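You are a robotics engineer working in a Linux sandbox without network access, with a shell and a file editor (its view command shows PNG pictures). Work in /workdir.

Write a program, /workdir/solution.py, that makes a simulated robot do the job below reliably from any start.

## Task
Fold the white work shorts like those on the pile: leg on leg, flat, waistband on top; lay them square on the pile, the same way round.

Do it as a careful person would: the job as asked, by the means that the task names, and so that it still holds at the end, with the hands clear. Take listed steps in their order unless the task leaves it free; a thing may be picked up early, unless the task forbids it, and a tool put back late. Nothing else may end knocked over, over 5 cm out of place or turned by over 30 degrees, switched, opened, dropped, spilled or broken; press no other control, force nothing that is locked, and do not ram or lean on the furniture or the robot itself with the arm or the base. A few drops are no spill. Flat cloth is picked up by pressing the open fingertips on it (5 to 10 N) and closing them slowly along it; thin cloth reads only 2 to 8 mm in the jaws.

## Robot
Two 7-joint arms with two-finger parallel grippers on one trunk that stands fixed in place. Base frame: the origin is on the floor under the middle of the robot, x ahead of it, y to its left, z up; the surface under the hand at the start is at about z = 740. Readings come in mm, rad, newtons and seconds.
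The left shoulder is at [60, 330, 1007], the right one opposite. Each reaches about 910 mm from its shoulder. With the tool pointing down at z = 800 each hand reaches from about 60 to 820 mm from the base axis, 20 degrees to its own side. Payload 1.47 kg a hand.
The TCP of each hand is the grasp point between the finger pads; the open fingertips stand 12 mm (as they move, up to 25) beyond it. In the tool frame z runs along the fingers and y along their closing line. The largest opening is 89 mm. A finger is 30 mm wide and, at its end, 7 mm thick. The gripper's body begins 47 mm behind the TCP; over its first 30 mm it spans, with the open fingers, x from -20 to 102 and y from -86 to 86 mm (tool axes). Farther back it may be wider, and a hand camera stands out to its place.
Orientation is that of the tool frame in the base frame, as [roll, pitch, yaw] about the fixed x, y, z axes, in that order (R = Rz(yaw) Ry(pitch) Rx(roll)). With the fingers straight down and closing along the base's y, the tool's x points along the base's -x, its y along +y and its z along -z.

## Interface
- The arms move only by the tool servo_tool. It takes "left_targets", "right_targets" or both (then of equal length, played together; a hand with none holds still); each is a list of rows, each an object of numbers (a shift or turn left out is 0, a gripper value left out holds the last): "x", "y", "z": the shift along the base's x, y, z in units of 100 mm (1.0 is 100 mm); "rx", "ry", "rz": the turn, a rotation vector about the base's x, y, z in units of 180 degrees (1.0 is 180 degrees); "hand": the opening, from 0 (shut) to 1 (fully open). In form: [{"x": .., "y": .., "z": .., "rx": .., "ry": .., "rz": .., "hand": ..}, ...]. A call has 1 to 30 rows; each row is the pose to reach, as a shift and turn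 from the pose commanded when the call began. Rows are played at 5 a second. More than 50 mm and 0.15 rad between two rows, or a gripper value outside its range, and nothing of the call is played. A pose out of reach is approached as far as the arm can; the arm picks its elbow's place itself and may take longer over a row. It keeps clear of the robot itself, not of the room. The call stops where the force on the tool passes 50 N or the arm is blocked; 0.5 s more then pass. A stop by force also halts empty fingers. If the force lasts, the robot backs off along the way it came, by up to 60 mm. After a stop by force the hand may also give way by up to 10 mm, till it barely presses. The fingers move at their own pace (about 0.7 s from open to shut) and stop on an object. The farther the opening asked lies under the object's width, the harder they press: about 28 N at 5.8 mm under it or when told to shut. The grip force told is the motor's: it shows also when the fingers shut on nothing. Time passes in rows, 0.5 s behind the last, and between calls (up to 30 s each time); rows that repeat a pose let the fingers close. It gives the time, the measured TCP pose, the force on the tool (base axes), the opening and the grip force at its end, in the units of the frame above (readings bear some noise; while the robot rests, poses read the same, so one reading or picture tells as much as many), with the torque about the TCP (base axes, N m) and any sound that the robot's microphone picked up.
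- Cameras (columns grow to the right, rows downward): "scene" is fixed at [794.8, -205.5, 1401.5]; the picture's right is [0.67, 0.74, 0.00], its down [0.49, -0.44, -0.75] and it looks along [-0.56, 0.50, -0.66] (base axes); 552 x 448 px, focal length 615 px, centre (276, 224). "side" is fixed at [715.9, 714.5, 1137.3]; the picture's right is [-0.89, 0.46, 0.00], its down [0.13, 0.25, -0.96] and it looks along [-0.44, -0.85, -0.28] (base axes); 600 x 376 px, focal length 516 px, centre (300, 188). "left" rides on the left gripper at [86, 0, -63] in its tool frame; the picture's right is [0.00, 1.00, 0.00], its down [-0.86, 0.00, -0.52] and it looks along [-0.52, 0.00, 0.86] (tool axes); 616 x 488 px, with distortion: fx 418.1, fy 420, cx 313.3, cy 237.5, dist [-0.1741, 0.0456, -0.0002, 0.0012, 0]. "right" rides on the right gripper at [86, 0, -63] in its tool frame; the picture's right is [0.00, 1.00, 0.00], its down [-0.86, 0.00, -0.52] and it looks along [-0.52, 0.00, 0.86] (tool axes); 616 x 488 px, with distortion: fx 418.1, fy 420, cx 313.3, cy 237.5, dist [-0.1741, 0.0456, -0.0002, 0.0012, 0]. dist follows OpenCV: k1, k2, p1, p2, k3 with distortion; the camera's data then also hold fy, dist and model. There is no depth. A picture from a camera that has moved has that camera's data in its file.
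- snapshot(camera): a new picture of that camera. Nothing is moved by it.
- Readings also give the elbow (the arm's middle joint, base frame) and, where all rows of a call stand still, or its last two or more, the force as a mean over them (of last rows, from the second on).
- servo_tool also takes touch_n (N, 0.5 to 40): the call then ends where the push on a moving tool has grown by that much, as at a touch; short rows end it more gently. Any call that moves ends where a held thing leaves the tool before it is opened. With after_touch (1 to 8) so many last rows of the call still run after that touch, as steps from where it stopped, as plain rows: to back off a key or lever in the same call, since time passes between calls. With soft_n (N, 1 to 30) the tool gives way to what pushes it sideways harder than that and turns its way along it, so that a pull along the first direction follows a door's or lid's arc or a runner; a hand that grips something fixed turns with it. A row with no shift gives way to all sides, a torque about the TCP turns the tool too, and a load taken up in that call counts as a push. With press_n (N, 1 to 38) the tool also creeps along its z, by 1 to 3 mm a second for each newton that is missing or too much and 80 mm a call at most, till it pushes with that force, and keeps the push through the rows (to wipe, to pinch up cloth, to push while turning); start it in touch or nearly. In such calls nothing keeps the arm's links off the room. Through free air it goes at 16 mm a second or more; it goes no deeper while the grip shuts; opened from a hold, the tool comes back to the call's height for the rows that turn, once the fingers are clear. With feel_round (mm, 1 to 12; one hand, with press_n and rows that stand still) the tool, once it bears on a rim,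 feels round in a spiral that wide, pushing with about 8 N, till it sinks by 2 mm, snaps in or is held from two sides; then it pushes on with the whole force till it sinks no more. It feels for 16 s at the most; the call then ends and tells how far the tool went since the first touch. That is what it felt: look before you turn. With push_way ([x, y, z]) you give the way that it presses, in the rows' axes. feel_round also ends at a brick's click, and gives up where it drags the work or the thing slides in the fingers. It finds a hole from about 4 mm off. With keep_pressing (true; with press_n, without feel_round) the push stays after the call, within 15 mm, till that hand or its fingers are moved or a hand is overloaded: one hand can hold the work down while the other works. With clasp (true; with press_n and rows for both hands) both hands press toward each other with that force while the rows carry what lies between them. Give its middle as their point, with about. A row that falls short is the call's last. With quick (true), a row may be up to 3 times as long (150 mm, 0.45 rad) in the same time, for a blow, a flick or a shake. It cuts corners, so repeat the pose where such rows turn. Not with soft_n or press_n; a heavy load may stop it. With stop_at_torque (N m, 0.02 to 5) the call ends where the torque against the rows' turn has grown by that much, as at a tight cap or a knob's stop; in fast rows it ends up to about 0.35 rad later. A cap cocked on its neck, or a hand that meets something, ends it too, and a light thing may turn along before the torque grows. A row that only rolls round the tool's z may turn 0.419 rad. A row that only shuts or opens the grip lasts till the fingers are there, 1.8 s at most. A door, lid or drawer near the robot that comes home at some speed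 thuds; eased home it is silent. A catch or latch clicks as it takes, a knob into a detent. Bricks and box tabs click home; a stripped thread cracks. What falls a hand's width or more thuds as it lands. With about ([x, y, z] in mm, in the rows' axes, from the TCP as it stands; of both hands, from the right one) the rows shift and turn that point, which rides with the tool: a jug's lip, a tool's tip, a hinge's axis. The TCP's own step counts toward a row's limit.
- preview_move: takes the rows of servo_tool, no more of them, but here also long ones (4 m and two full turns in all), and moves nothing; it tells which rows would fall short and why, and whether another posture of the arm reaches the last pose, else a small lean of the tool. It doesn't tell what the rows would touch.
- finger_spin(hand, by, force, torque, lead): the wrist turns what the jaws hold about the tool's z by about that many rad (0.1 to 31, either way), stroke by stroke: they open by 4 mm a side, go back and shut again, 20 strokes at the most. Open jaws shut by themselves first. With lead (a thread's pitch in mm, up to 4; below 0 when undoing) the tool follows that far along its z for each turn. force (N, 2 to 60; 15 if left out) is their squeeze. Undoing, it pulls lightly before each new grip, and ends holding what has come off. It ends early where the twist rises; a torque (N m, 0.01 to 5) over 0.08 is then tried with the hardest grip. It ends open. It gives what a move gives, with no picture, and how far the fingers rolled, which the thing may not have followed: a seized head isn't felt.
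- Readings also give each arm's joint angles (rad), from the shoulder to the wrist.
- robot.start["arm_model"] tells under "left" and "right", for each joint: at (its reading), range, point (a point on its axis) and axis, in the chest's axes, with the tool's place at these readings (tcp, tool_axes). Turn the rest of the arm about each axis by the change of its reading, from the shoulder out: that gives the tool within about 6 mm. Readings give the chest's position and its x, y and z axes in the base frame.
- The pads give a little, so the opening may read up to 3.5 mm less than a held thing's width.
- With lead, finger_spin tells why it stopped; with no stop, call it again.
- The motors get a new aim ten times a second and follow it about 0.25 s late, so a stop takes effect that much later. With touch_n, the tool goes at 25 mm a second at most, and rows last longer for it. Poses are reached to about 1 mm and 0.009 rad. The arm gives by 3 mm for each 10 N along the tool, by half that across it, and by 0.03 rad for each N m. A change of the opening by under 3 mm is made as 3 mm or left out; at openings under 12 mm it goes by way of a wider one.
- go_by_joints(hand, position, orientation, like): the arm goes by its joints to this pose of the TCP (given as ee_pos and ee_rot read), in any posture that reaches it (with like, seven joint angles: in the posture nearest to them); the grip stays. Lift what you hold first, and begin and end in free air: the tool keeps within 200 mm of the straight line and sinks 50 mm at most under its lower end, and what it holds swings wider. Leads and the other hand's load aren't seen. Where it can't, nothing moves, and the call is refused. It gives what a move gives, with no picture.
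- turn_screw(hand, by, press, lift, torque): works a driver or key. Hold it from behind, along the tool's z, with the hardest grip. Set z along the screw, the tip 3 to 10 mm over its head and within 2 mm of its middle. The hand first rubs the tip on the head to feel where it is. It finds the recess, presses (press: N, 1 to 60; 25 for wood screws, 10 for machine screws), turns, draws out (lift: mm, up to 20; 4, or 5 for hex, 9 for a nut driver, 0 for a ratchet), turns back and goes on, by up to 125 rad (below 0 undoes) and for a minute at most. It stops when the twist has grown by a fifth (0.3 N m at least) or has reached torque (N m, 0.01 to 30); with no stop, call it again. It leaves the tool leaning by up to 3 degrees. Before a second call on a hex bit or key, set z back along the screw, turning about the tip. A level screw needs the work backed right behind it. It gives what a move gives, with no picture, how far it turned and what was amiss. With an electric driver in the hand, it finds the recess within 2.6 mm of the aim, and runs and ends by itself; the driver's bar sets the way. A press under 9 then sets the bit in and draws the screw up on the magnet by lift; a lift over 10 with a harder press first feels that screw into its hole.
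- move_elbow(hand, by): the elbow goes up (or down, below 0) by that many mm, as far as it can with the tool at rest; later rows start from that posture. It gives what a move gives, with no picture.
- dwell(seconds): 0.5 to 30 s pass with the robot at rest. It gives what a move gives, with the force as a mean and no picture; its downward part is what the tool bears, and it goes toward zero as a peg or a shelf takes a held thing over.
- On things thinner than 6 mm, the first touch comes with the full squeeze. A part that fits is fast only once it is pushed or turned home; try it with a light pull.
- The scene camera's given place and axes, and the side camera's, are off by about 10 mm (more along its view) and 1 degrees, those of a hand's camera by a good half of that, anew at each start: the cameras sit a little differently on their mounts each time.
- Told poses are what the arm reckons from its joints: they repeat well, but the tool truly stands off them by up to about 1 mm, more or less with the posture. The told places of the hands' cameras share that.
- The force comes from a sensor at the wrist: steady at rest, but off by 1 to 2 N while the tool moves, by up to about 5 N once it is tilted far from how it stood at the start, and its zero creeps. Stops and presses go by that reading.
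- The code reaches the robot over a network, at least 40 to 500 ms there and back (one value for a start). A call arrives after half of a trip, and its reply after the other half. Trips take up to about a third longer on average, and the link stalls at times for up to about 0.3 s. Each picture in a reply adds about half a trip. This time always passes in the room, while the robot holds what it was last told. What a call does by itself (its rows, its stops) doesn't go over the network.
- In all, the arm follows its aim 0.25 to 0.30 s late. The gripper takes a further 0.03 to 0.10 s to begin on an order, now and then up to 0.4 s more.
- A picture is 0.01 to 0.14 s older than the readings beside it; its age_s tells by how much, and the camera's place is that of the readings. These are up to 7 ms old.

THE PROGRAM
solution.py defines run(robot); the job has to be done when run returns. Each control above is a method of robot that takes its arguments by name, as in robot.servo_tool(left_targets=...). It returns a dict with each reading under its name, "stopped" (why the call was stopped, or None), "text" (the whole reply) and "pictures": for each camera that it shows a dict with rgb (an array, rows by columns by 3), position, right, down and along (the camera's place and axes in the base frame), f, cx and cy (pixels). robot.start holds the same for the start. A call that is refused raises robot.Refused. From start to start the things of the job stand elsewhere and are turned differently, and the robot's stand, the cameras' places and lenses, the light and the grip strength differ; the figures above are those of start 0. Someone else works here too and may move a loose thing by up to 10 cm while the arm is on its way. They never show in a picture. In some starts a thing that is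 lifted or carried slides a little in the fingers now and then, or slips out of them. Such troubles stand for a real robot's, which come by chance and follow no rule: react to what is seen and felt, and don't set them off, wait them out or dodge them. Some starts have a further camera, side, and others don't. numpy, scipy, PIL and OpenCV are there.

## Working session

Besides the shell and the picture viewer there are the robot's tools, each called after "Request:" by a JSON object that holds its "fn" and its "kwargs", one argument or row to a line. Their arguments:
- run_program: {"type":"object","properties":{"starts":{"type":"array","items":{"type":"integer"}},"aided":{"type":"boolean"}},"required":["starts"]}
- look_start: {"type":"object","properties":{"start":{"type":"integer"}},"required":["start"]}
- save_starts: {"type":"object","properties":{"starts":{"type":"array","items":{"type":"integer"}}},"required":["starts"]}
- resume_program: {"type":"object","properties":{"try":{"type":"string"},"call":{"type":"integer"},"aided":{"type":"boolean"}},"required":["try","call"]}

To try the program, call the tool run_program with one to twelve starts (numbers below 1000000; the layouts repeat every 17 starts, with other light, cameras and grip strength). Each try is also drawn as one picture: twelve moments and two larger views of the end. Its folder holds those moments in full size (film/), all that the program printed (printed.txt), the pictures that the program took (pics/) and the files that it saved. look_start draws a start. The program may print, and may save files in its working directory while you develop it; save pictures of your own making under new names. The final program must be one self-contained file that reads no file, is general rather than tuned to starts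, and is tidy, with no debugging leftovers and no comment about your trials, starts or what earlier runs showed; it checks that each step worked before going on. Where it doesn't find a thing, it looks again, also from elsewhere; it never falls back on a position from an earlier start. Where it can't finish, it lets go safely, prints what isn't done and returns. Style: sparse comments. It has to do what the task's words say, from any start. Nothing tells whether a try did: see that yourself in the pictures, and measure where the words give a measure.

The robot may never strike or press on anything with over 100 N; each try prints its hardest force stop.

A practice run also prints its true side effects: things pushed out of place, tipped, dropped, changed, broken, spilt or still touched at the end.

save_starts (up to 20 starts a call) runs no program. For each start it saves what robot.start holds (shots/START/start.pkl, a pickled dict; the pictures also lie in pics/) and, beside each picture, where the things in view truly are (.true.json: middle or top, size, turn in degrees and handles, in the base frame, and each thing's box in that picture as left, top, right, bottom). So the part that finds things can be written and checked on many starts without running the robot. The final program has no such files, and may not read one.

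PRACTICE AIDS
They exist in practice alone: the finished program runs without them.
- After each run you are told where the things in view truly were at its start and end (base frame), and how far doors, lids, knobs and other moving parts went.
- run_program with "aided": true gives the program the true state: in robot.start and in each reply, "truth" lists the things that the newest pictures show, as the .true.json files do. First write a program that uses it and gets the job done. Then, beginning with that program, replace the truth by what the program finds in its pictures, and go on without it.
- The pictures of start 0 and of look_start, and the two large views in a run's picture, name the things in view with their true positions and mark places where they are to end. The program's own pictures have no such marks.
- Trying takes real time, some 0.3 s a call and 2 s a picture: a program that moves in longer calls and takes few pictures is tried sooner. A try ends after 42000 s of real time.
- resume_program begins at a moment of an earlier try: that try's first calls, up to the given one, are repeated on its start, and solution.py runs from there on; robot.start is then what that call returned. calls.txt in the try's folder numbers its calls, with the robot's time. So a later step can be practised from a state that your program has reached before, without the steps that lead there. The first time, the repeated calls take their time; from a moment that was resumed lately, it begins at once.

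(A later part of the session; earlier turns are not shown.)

```bash
cd /workdir; cp main_025.py solution.py; cat -n main.py | sed -n 1,520p
```

```text
     1	"""Spreads the work shorts, folds them leg on leg and lays them, folded across, on the pile."""
     2	from contextlib import suppress
     3	from functools import cached_property
     4	from types import SimpleNamespace
     5	
     6	import cv2
     7	import numpy as np
     8	from scipy.ndimage import gaussian_filter1d, grey_closing, map_coordinates, maximum_filter1d
     9	from scipy.optimize import least_squares, minimize
    10	from scipy.spatial.transform import Rotation as Rot
    11	
    12	HANDS = ('left', 'right')
    13	SIDE = {'left': 1, 'right': -1}
    14	SHOULDER = {h: np.array([60., 330. * SIDE[h]]) for h in HANDS}
    15	TABLE, TABLE_DEPTH, PILE_TOP = 740., 640., 772.
    16	TIP = 22.  # shut fingertips beyond the TCP
    17	WAD = 8.4  # both legs lie thinner than this in the jaws
    18	CAMERA = np.array([86., 0., -63.])
    19	GRIPPER = np.array([[x, y, z] for x in (-20, 102) for y in (-86, 86) for z in (-47, -77)]
    20	                   + [[x, y, -200] for x in (-65, 65) for y in (-65, 65)], float)
    21	FINGERS_IN_VIEW = [np.array([[0, 300], [150, 300], [200, 345], [200, 488], [0, 488]]),
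    22	                   np.array([[616, 300], [470, 300], [420, 345], [420, 488], [616, 488]])]
    23	# Outline of a folded pair, as (toward the waistband, toward the middle fold).
    24	FOLDED = np.array([[135, 154], [133, -36], [95, -36], [65, -54], [65, -130], [52, -130],
    25	                   [52, -147], [-103, -134], [-132, -119], [-131, 154]], float)
    26	FOLD_LENGTH = 254.
    27	# The fingertips' way while laying (distance from where they end, height over the pile), and that end on the pile.
    28	LAY = [(FOLD_LENGTH + 5, 290), (FOLD_LENGTH - 5, 245), (186, 191), (118, 132), (50, 67), (0, 20)]
    29	LAY_END = np.array([-99., 133.])
    30	ATTEMPTS, PATIENCE = 20, 750.  # no further attempt after so many seconds
    31	
    32	
    33	class Trouble(Exception):
    34	    """A step did not work."""
    35	
    36	
    37	def norm(v):
    38	    return np.linalg.norm(v, axis=-1)
    39	
    40	
    41	def unit(v):
    42	    return np.asarray(v, float) / max(norm(v), 1e-9)
    43	
    44	
    45	def vec(a):
    46	    return np.array([np.cos(a), np.sin(a)])
    47	
    48	
    49	def ang(v):
    50	    return np.arctan2(v[1], v[0])
    51	
    52	
    53	def left_of(v):
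    54	    return np.array([-v[1], v[0]])
    55	
    56	
    57	def wrap(a, period=2 * np.pi):
    58	    return (a + period / 2) % period - period / 2
    59	
    60	
    61	def axes(a):
    62	    return np.array([vec(a), left_of(vec(a))])
    63	
    64	
    65	# A pose is [x, y, z, yaw, lean x, lean y]; without lean the fingers point straight down.
    66	
    67	def pose(xy, z, yaw, lean=(0, 0)):
    68	    return np.array([xy[0], xy[1], z, yaw, lean[0], lean[1]], float)
    69	
    70	
    71	def orient(p):
    72	    return Rot.from_rotvec([p[5], -p[4], 0]) * Rot.from_euler('xz', [np.pi, p[3]])
    73	
    74	
    75	def bearing(h, xy):
    76	    return ang(xy[:2] - SHOULDER[h])
    77	
    78	
    79	def span(h, p):
    80	    """Shoulder to wrist; the arm is straight at 650."""
    81	    z = orient(p).apply([0, 0, 1])
    82	    d = p[:3] - 247 * z - np.r_[SHOULDER[h], 1007]
    83	    return np.hypot(d @ z, norm(d - (d @ z) * z) - 76)
    84	
    85	
    86	def hold(h, xy, z, yaw, lean=(0, 0), limit=628):
    87	    """The pose that has the fingertips here, leaning as much as the reach asks."""
    88	    p, out = pose(xy, z, yaw, lean), vec(bearing(h, xy))
    89	    while True:
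    90	        p[:3] = np.r_[xy, z] - TIP * orient(p).apply([0, 0, 1])
    91	        if span(h, p) < limit or p[4:] @ out > 1.0 + .3 * min(1, (z - TABLE) / 300):
    92	            break
    93	        p[4:] += .03 * out
    94	    p[2] = max(p[2], TABLE + 12 - orient(p).apply(GRIPPER)[:, 2].min())
    95	    return p
    96	
    97	
    98	def jaws(h, xy, along, yaw=None):
    99	    """The pose for a pinch that closes along a line, with both fingertips down."""
   100	    yaw = bearing(h, xy) if yaw is None else yaw
   101	    p = pose(xy, TABLE + 28, yaw + wrap(ang(along) + np.pi / 2 - yaw, np.pi))
   102	    out = vec(p[3]) * np.sign(vec(p[3]) @ vec(bearing(h, xy)))
   103	    while span(h, p) > 635 and norm(p[4:]) < .75:
   104	        p[4:] += .03 * out
   105	        p[:2] = xy - 25 * p[4:]
   106	    return p
   107	
   108	
   109	def eye(h, xy, height, yaw):
   110	    """The pose that shows this point in the part of the picture that the fingers leave free."""
   111	    out = vec(bearing(h, xy))
   112	    for back in range(0, 500, 15):
   113	        p = pose(xy, 0, yaw, .36 * vec(yaw) + np.arctan2(back, height) * out)
   114	        p[:3] = np.r_[xy - back * out, TABLE + height] - orient(p).apply(CAMERA)
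   115	        if span(h, p) < 625:
   116	            break
   117	    return p
   118	
   119	
   120	def parked(h):
   121	    return pose([370, 425 * SIDE[h] - 25], 1150, 0, (.5, 0))
   122	
   123	
   124	class View:
   125	    """A picture from a hand's camera."""
   126	
   127	    def __init__(self, data, mount=np.zeros(6)):
   128	        self.data = data
   129	        told = np.c_[data['right'], data['down'], data['along']]
   130	        self.place = data['position'] + told @ mount[:3]
   131	        self.axes = told @ Rot.from_rotvec(mount[3:] / 500).as_matrix()
   132	        self.lens = np.array([[data['f'], 0, data['cx']], [0, data['fy'], data['cy']], [0, 0, 1]])
   133	
   134	    def pixels(self, xy, z):
   135	        q = (np.concatenate([xy, np.full_like(xy[..., :1], z)], -1) - self.place) @ self.axes
   136	        x, y = np.moveaxis(q[..., :2] / np.maximum(q[..., 2:], 1), -1, 0)
   137	        k1, k2, p1, p2, k3 = self.data['dist']
   138	        r = np.minimum(x * x + y * y, 4)
   139	        g = 1 + r * (k1 + r * (k2 + r * k3))
   140	        n = [x * g + 2 * p1 * x * y + p2 * (r + 2 * x * x), y * g + p1 * (r + 2 * y * y) + 2 * p2 * x * y]
   141	        return np.stack(n, -1) * self.lens.diagonal()[:2] + self.lens[:2, 2]
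   142	
   143	    def points(self, uv, z):
   144	        n = cv2.undistortPoints(np.asarray(uv, float).reshape(-1, 1, 2), self.lens, np.array(self.data['dist']))
   145	        ray = np.c_[n[:, 0], np.ones(len(n))] @ self.axes.T
   146	        return (self.place + ray * (z - self.place[2]) / np.minimum(ray[:, 2:], -.05))[:, :2]
   147	
   148	    def sample(self, image, xy, z):
   149	        uv = self.pixels(xy, z)
   150	        return map_coordinates(image, [uv[..., 1], uv[..., 0]], order=1, output=float)
   151	
   152	    def colours(self, blur):
   153	        return np.log(cv2.GaussianBlur(self.data['rgb'].astype(np.float32), (0, 0), blur) + 4)
   154	
   155	    def clear(self):
   156	        mask = np.pad(np.ones(np.array(self.data['rgb'].shape[:2]) - 8, np.uint8), 4)
   157	        return cv2.fillPoly(mask, FINGERS_IN_VIEW, 0)
   158	
   159	    def cloth(self, edge):
   160	        """Mask of what is white and lies on the brown table."""
   161	        colours = self.colours(.9)
   162	        tint, blue = colours[..., 0] - colours[..., 2], colours[..., 2]
   163	        x = self.points(np.indices(tint.shape)[::-1].transpose(1, 2, 0), TABLE)[:, 0].reshape(tint.shape)
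   164	        table = (x > edge + 6) & (x < edge + TABLE_DEPTH) & (self.clear() > 0)
   165	        wood = table & (tint > .42)
   166	        if wood.sum() < 500:
   167	            return np.zeros(tint.shape, np.uint8)
   168	        pale = table & (tint < np.median(tint[wood]) - .3) & (blue > np.median(blue[wood]) + .3)
   169	        if pale.sum() < 500:
   170	            return np.zeros(tint.shape, np.uint8)
   171	        white = np.median(blue[pale])
   172	        floor = np.where(table, min(np.median(blue[wood]) + .1, white - .9), white - .42)
   173	        mask = (tint < .55 * np.median(tint[pale]) + .45 * np.median(tint[wood])) & (blue > floor)
   174	        mask &= (x > edge - 45) & (x < edge + TABLE_DEPTH) & (cv2.dilate(self.clear(), disk(7)) > 0)
   175	        return cv2.morphologyEx(mask.astype(np.uint8), cv2.MORPH_OPEN, disk(5))
   176	
   177	    @cached_property
   178	    def shade(self):
   179	        return self.colours(.5)[..., 1]
   180	
   181	    def stitching(self, start, band, down, length, slant):
   182	        """Darkness of the waistband's stitch line, if an edge that runs along `band` is the waistband's."""
   183	        strips = [start + grid(np.arange(8, 60, .5), np.arange(6, length)) @ [down, band + s * down]
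   184	                  for s in np.arange(-slant, slant + .01, .05)]
   185	        shades = gaussian_filter1d(self.sample(self.shade, np.array(strips), TABLE + 8), 2, axis=2)
   186	        dips = grey_closing(shades, (1, 19, 1)) - shades
   187	        dips = np.minimum(dips, .12) * (maximum_filter1d(dips, 21, axis=1) < .2)
   188	        lines = np.percentile(gaussian_filter1d(dips, 4, axis=1), 35, axis=2)
   189	        return (lines[:, 46:78].max(1) - np.median(lines, 1)).max()
   190	
   191	    def specks(self, edge):
   192	        """Pixel places of the table top's light specks."""
   193	        colours = self.colours(.5)
   194	        tint = cv2.medianBlur(np.clip((colours[..., 0] - colours[..., 2]) * 200, 0, 255).astype(np.uint8), 15)
   195	        wood = cv2.erode((tint > 84).astype(np.uint8) & self.clear(), disk(9))
   196	        light = colours[..., 1] + colours[..., 2]
   197	        d = cv2.GaussianBlur(light, (0, 0), 1.1) - cv2.GaussianBlur(light, (0, 0), 4)
   198	        v, u = np.nonzero((d == cv2.dilate(d, disk(7))) & (d > .2) & (wood > 0))
   199	        v, u = (k[np.argsort(-d[v, u])[:200]] for k in (v, u))
   200	        if not len(u):
   201	            return np.zeros((1, 2))
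   202	        before, after = np.c_[d[v, u - 1], d[v - 1, u]], np.c_[d[v, u + 1], d[v + 1, u]]
   203	        uv = np.c_[u, v] + (before - after) / (2 * (before + after - 2 * d[v, u, None]) - 1e-6)
   204	        return uv[self.points(uv, TABLE)[:, 0] > edge + 10]
   205	
   206	
   207	def disk(n):
   208	    return cv2.getStructuringElement(cv2.MORPH_ELLIPSE, (n, n))
   209	
   210	
   211	def grid(xs, ys):
   212	    return np.stack(np.meshgrid(xs, ys, indexing='ij'), -1).astype(float)
   213	
   214	
   215	def table_edge(views):
   216	    xs, steps = np.arange(100, 520, 2.), []
   217	    for view in views:
   218	        red = view.sample(view.colours(1)[..., 0], grid(xs, view.place[1] + np.arange(-120, 120, 4)), TABLE)
   219	        steps.append(np.where(red[:-4] > 0, red[4:] - red[:-4], 0))
   220	    return xs[2 + np.argmax(np.percentile(np.hstack(steps), 30, axis=1))]
   221	
   222	
   223	def mount_error(pictures, edge):
   224	    """Shift and turn of a camera on its mount that make the table's specks agree between pictures."""
   225	    specks = [View(p).specks(edge) for p in pictures]
   226	
   227	    def on_table(mount):
   228	        return [View(p, mount).points(s, TABLE) for p, s in zip(pictures, specks)]
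   229	
   230	    def misfit(mount):
   231	        seen = on_table(mount)
   232	        miss = np.concatenate([seen[i][a] - seen[j][b] for i, j, a, b in pairs])
   233	        return np.r_[(miss / np.sqrt(1 + norm(miss)[:, None] * 5 / radius)).ravel(), mount * .15]
   234	
   235	    mount = np.zeros(6)
   236	    for radius in (32, 8, 3):
   237	        seen, pairs = on_table(mount), []
   238	        for i in range(len(seen)):
   239	            for j in range(i):
   240	                shift = seen[i][:, None] - seen[j]
   241	                a, b = np.nonzero(norm(shift) < radius)
   242	                like = np.c_[shift[a, b], seen[i][a] * .03]
   243	                votes = (norm(like[:, None] - like) < 3.5).sum(1)
   244	                agreed = votes >= max(4, .6 * votes.max(initial=0) * (radius > 10))
   245	                pairs.append((i, j, a[agreed], b[agreed]))
   246	        if sum(len(p[2]) for p in pairs) < 15:
   247	            return np.zeros(6)
   248	        mount = least_squares(misfit, mount).x
   249	    return mount if np.abs(mount).max() < 35 else np.zeros(6)
   250	
   251	
   252	def resample(polygon, step):
   253	    closed = np.r_[polygon, polygon[:1]]
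   254	    run = np.r_[0, np.cumsum(norm(np.diff(closed, axis=0)))]
   255	    return np.stack([np.interp(np.arange(0, run[-1], step), run, c) for c in closed.T], -1)
   256	
   257	
   258	def find_pile(view, edge):
   259	    """Place (x, y, turn) of the folded pairs' outline, and how well it fits, up to 1."""
   260	    signed = cv2.GaussianBlur((view.cloth(edge) * 2. - 1) * view.clear(), (0, 0), 1.5)
   261	    rim = resample(FOLDED, 8)
   262	    inward = np.array([left_of(unit(d)) for d in np.roll(rim, 1, 0) - np.roll(rim, -1, 0)])
   263	
   264	    def fit(place, depth):
   265	        inside, outside = (view.sample(signed, place[..., None, :2] + (rim + d * inward) @ turn, PILE_TOP)
   266	                           for d in (depth, -depth) for turn in [axes(place.flat[2])])
   267	        return (inside - outside).mean(-1) / 2
   268	
   269	    spots = grid(np.arange(edge + 130, edge + 520, 14), view.place[1] + np.arange(-400, 400, 14)).reshape(-1, 2)
   270	    spots = spots[view.sample(signed, spots, PILE_TOP) > .5]
   271	    if not len(spots):
   272	        return None, 0
   273	    tries = np.array([np.c_[spots, np.full(len(spots), a)] for a in np.arange(-.8, .81, .1)])
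   274	    place = tries.reshape(-1, 3)[np.argmax([fit(t, 16) for t in tries])]
   275	    for depth in (10, 4, 1):
   276	        first = place + np.r_[[np.zeros(3)], np.diag([depth, depth, depth / 200])]
   277	        place = minimize(lambda p: -fit(p, depth), place, method='Nelder-Mead', options={'initial_simplex': first}).x
   278	    return place, fit(place, 10)
   279	
   280	
   281	def waist_corners(view, outline, sure=False):
   282	    """Square corners with the waistband's stitching, as (score, tip, along band, along seam).
   283	
   284	    Sure ones also show a long run of the stitching and of the side seam."""
   285	    n = len(outline)
   286	    ahead, behind = np.roll(outline, -14, 0) - outline, np.roll(outline, 14, 0) - outline
   287	    bend = np.arctan2(ahead[:, 0] * behind[:, 1] - ahead[:, 1] * behind[:, 0], (ahead * behind).sum(1)) % (2 * np.pi)
   288	    free = view.sample(view.clear(), outline, TABLE + 8) > .99
   289	    found = []
   290	    for i in np.nonzero(bend < (2.35 if sure else 2.2))[0]:
   291	        if bend[i] > bend[np.arange(i - 12, i + 13) % n].min() or not free[np.arange(i - 25, i + 26) % n].all():
   292	            continue
   293	        a, b = (outline[(i + way * np.arange(90)) % n] for way in (1, -1))
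   294	        da, db = (unit(s[13:20].mean(0) - s[4:10].mean(0)) for s in (a, b))
   295	        square = np.exp(-((np.arccos(da @ db) - 1.66) / .3) ** 2)
   296	        if square < .05:
   297	            continue
   298	        tip = a[4:20].mean(0) + da * np.linalg.solve(np.c_[da, -db], b[4:20].mean(0) - a[4:20].mean(0))[0]
   299	        sharp = 1 / (1 + (norm(outline - tip).min() / 2.6) ** 4)
   300	        for seam, band, down in ((a, db, da), (b, da, db)):
   301	            outward = (seam[38] - tip) @ unit(down * (down @ band) - band)
   302	            straight = np.exp(-(max(outward - 2, 0) / 3) ** 2)
   303	            if not sure or ((seam[-1] - tip) @ down > 62 and view.stitching(tip, band, down, 70, .3) > .02):
   304	                stitched = np.tanh(40 * view.stitching(tip, band, down, 20, .3))
   305	                found.append((stitched * square * sharp * straight, (tip + outline[i]) / 2, band, down))
   306	    return sorted(found, key=lambda c: -c[0])
   307	
   308	
   309	def waistband(view, outline):
   310	    """The corners of the waistband, if it is the far edge of this outline."""
   311	    left, right = (np.argmax(outline @ (1, .8 * SIDE[h])) for h in HANDS)
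   312	    edge = np.roll(outline, -right, 0)[:(left - right) % len(outline) + 1]
   313	    if not 290 < norm(edge[-1] - edge[0]) < len(edge) < 430:
   314	        return None
   315	    starts = np.linspace(12, len(edge) - 83, 5).astype(int)
   316	    runs = [unit(edge[i + 70] - edge[i]) for i in starts]
   317	    if np.median([view.stitching(edge[i], run, left_of(run), 70, .1) for i, run in zip(starts, runs)]) > .014:
   318	        return {'left': edge[-1], 'right': edge[0]}
   319	
   320	
   321	def flap_corner(outline, hem, far, out):
   322	    """Where a leg's side lies folded over, its corner sticks out under the hem, inward of the fold."""
   323	    up, inward = ((outline - hem) @ np.c_[far, -out]).T
   324	    i = np.argmin(np.where((inward < 110) & (up < 0), up, 0))
   325	    beside = up[np.abs(inward - inward[i] - 21) < 9].min(initial=np.inf)
   326	    if inward[i] > 30 and up[i] < min(-4, beside - 7):
   327	        return outline[i]
   328	
   329	
   330	def extreme(outline, near, way, radius=50):
   331	    close = outline[norm(outline - near) < radius]
   332	    if not len(close):
   333	        raise Trouble('a corner of the shorts is not where it was laid')
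   334	    return close[np.argmax(close @ way)]
   335	
   336	
   337	class Arms:
   338	    """Moves, pinches and pictures."""
   339	
   340	    def __init__(self, robot):
   341	        self.robot, self.state = robot, robot.start
   342	        self.mount = {h: np.zeros(6) for h in HANDS}
   343	
   344	    def at(self, h):
   345	        place, turn = np.array(self.state[h + '_ee_pos']), Rot.from_euler('xyz', self.state[h + '_ee_rot'])
   346	        z = turn.apply([0, 0, 1])
   347	        lean = np.arccos(np.clip(-z[2], -1, 1)) * unit(z[:2])
   348	        yaw = ang((Rot.from_rotvec([-lean[1], lean[0], 0]) * turn).apply([1, 0, 0]))
   349	        return np.r_[place, bearing(h, place) + wrap(yaw - bearing(h, place)), lean]
   350	
   351	    def tip(self, h):
   352	        p = self.at(h)
   353	        return p[:3] + TIP * orient(p).apply([0, 0, 1])
   354	
   355	    def holds(self, h):
   356	        return 1.2 < self.state[h + '_width'] < 25
   357	
   358	    def move(self, *goals, step=46, opening=None, **options):
   359	        """Through these poses, each {hand: pose}; True if nothing stopped it."""
   360	        now = {h: self.at(h) for goal in goals for h in goal}
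   361	        rows = []
   362	        for goal in goals:
   363	            shift = {h: goal.get(h, now[h]) - now[h] for h in now}
   364	            turn = .36 if options.get('quick') else .115
   365	            n = int(max(1 + max(norm(d[:3]) / step, norm(d[3:]) / turn) for d in shift.values()))
   366	            rows += [{h: now[h] + shift[h] * (i + 1) / n for h in now} for i in range(n)]
   367	            now = rows[-1]
   368	        for first in range(0, len(rows), 30):
   369	            targets = {}
   370	            for h in now:
   371	                start = self.at(h)
   372	                steps = [np.r_[(r[h] - start)[:3] / 100, (orient(r[h]) * orient(start).inv()).as_rotvec() / np.pi]
   373	                         for r in rows[first:first + 30]]
   374	                hand = {} if opening is None else {'hand': opening}
   375	                targets[h + '_targets'] = [dict(zip(('x', 'y', 'z', 'rx', 'ry', 'rz'), s.tolist()), **hand) for s in steps]
   376	            try:
   377	                self.state = self.robot.servo_tool(**targets, **options)
   378	            except self.robot.Refused:
   379	                return False
   380	            if self.state['stopped']:
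   381	                return False
   382	        return True
   383	
   384	    def carry(self, *goals, **options):
   385	        for h in goals[-1]:
   386	            self.tuck_elbow(h)
   387	        done = all(self.holds(h) for h in goals[-1]) and self.move(*goals, **options)
   388	        if not all(self.holds(h) for h in goals[-1]):
   389	            raise Trouble('the cloth slipped out of the fingers')
   390	        if not done or any(norm((self.at(h) - p)[:3]) > 25 for h, p in goals[-1].items()):
   391	            raise Trouble('an arm did not get through')
   392	
   393	    def tuck_elbow(self, h):
   394	        outward = SIDE[h] * left_of(vec(bearing(h, self.at(h))))
   395	        if (self.state[h + '_elbow'][:2] - SHOULDER[h]) @ outward > 80:
   396	            with suppress(self.robot.Refused):
   397	                self.state = self.robot.move_elbow(hand=h, by=200)
   398	
   399	    def travel(self, goal, opening=1):
   400	        """With empty hands, one after the other; long ways go by the joints, which keeps the elbow up."""
   401	        for h, p in goal.items():
   402	            way, facing = p - self.at(h), bearing(h, p)
   403	            if norm(way[:3]) > 100 or norm(way[3:]) > .3 or abs(self.state[h + '_joint angles'][2]) > .8:
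   404	                upright = [-SIDE[h] * facing, 0, 0, 1.9, 0, 1.3, SIDE[h] * wrap(p[3] - facing)]
   405	                with suppress(self.robot.Refused):
   406	                    self.state = self.robot.go_by_joints(hand=h, position=p[:3].tolist(), like=np.clip(upright, -3, 3).tolist(),
   407	                                                         orientation=orient(p).as_euler('xyz').tolist())
   408	                    if self.state['stopped']:
   409	                        raise Trouble('an arm did not get through')
   410	        self.move(goal, goal, goal, step=120, quick=True, opening=opening)
   411	
   412	    def grip(self, hands, opening, **options):
   413	        self.state = self.robot.servo_tool(**{h + '_targets': [{'hand': opening}] for h in hands}, **options)
   414	
   415	    def pinch(self, goal, opening=.55, surface=TABLE):
   416	        """Presses the open fingertips on the cloth and shuts them; True if each hand has cloth."""
   417	        def at(z):
   418	            return {h: np.r_[p[:2], surface + z, p[3:]] for h, p in goal.items()}
   419	
   420	        self.travel({h: hold(h, p[:2], surface + 130, p[3], p[4:]) for h, p in goal.items()}, opening)
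   421	        self.move(at(80), at(60), step=60, quick=True)
   422	        if any(norm((self.at(h) - p)[:3]) > 12 for h, p in at(60).items()):
   423	            raise Trouble('the cloth is out of reach')
   424	        for h in goal:
   425	            self.move({h: at(10)[h]}, step=5, touch_n=4)
   426	        self.grip(goal, 0, press_n=7)
   427	        return all(self.holds(h) for h in goal)
   428	
   429	    def firm_up(self, h):
   430	        """Eases the pinched cloth off the table; jaws that a wad props open would lose the lower layers."""
   431	        down = {k: self.at(k) for k in HANDS}
   432	        up = {k: p + (0, 0, 17, 0, 0, 0) for k, p in down.items()}
   433	        self.move(up)
   434	        for _ in range(3):
   435	            if self.state[h + '_width'] > WAD:
   436	                self.grip([h], .3)
   437	                self.move({h: down[h] - (0, 0, 15, 0, 0, 0)}, step=5, touch_n=4)
   438	                self.grip([h], 0, press_n=7)
   439	                self.move({h: up[h]})
   440	
   441	    def release(self, ways, opening=.45):
   442	        """Opens these hands and draws each off, first a little along its way."""
   443	        self.grip(ways, opening)
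   444	        now = {h: (self.tip(h), self.at(h)) for h in ways}
   445	        self.move(*[{h: hold(h, t[:2] + np.multiply(ways[h], off), t[2] + up, p[3], p[4:], 645) for h, (t, p) in now.items()}
   446	                    for off, up in ((22, 28), (28, 110))])
   447	
   448	    def picture(self, h):
   449	        return View(self.robot.snapshot(camera=h)['pictures'][h], self.mount[h])
   450	
   451	    def look(self, h, xy, height, yaw=None, alone=True):
   452	        goal = {k: parked(k) for k in HANDS if alone and k != h}
   453	        goal[h] = eye(h, xy, height, bearing(h, xy) if yaw is None else yaw)
   454	        self.travel(goal)
   455	        return self.picture(h)
   456	
   457	
   458	class Job:
   459	    def __init__(self, robot):
   460	        self.arms = Arms(robot)
   461	        self.edge = self.pile = self.home = self.shorts = None
   462	        self.room, self.lifted, self.retakes = -620, False, 0
   463	
   464	    def survey(self):
   465	        """Finds the table's edge, the pile, the shorts and the free room, and calibrates the cameras."""
   466	        arms, pictures = self.arms, {h: [] for h in HANDS}
   467	
   468	        def both(left, right):
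   469	            arms.travel({'left': eye('left', *left), 'right': eye('right', *right)})
   470	            for h in HANDS:
   471	                pictures[h].append(arms.picture(h).data)
   472	
   473	        arms.travel({h: parked(h) for h in HANDS})
   474	        both((np.array([500., 420]), 600, 0), (np.array([500., -180]), 600, 0))
   475	        self.edge = table_edge([View(pictures[h][0]) for h in HANDS])
   476	        middle = self.edge + 260
   477	        both((np.array([middle, 480]), 420, -.9), (np.array([middle, -250]), 400, .9))
   478	        both((np.array([middle, 330]), 480, .7), (np.array([middle, -450]), 500, -.4))
   479	        arms.mount = {h: mount_error(pictures[h], self.edge) for h in HANDS}
   480	        views = [View(p, arms.mount[h]) for h in HANDS for p in pictures[h]]
   481	        self.edge = table_edge(views[::3])
   482	        self.pile = max((find_pile(v, self.edge) for v in views[::3]), key=lambda f: f[1])[0]
   483	        self.locate_pile()
   484	        if not self.locate_shorts(views[::3]):
   485	            raise Trouble('the shorts were not found')
   486	        things = [o for o in self.outlines(views[3::2], 100)
   487	                  if o[:, 1].mean() < self.shorts[1] - 230 and self.edge < o[:, 0].mean() < self.edge + 540]
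   488	        self.room = max([o[:, 1].max() + 30 for o in things] + [self.room])
   489	
   490	    def locate_pile(self):
   491	        spots = [] if self.pile is None else [self.pile]
   492	        for spot in spots + [np.array([self.edge + 280, y, 0]) for y in (600, 300, 0)]:
   493	            place, fit = find_pile(self.arms.look('left', spot[:2], 520, spot[2]), self.edge)
   494	            if fit > .5 and norm(place[:2] - spot[:2]) > 40:
   495	                place, fit = find_pile(self.arms.look('left', place[:2], 520, place[2]), self.edge)
   496	            if fit > .8:
   497	                self.pile = place
   498	                return
   499	        raise Trouble('the pile was not found')
   500	
   501	    def locate_shorts(self, views=()):
   502	        """True if the shorts lie on the table."""
   503	        def largest(views):
   504	            seen = [(cv2.contourArea(o.astype(np.float32)), o.mean(0)) for o in self.outlines(views)]
   505	            seen = [s for s in seen if self.room < s[1][1] < self.pile[1] + 100 and s[1][0] > self.edge]
   506	            return max(seen, key=lambda s: s[0], default=(0, None))
   507	
   508	        area, self.shorts = largest(views)
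   509	        for h, y in (('left', 100), ('right', -250), ('left', 400)):
   510	            if area < 25000:
   511	                area, self.shorts = largest([self.arms.look(h, np.array([self.edge + 280, y]), 600, 0)])
   512	        return area >= 25000
   513	
   514	    def pile_outline(self):
   515	        return self.pile[:2] + FOLDED @ axes(self.pile[2])
   516	
   517	    def outlines(self, views, least=3000, z=TABLE + 8, with_pile=False):
   518	        """Outlines of white things, counter-clockwise, a point for each mm."""
   519	        origin = np.array([self.edge - 50, -850])
   520	        spots = origin + grid(np.arange(TABLE_DEPTH + 50), np.arange(1850))
```

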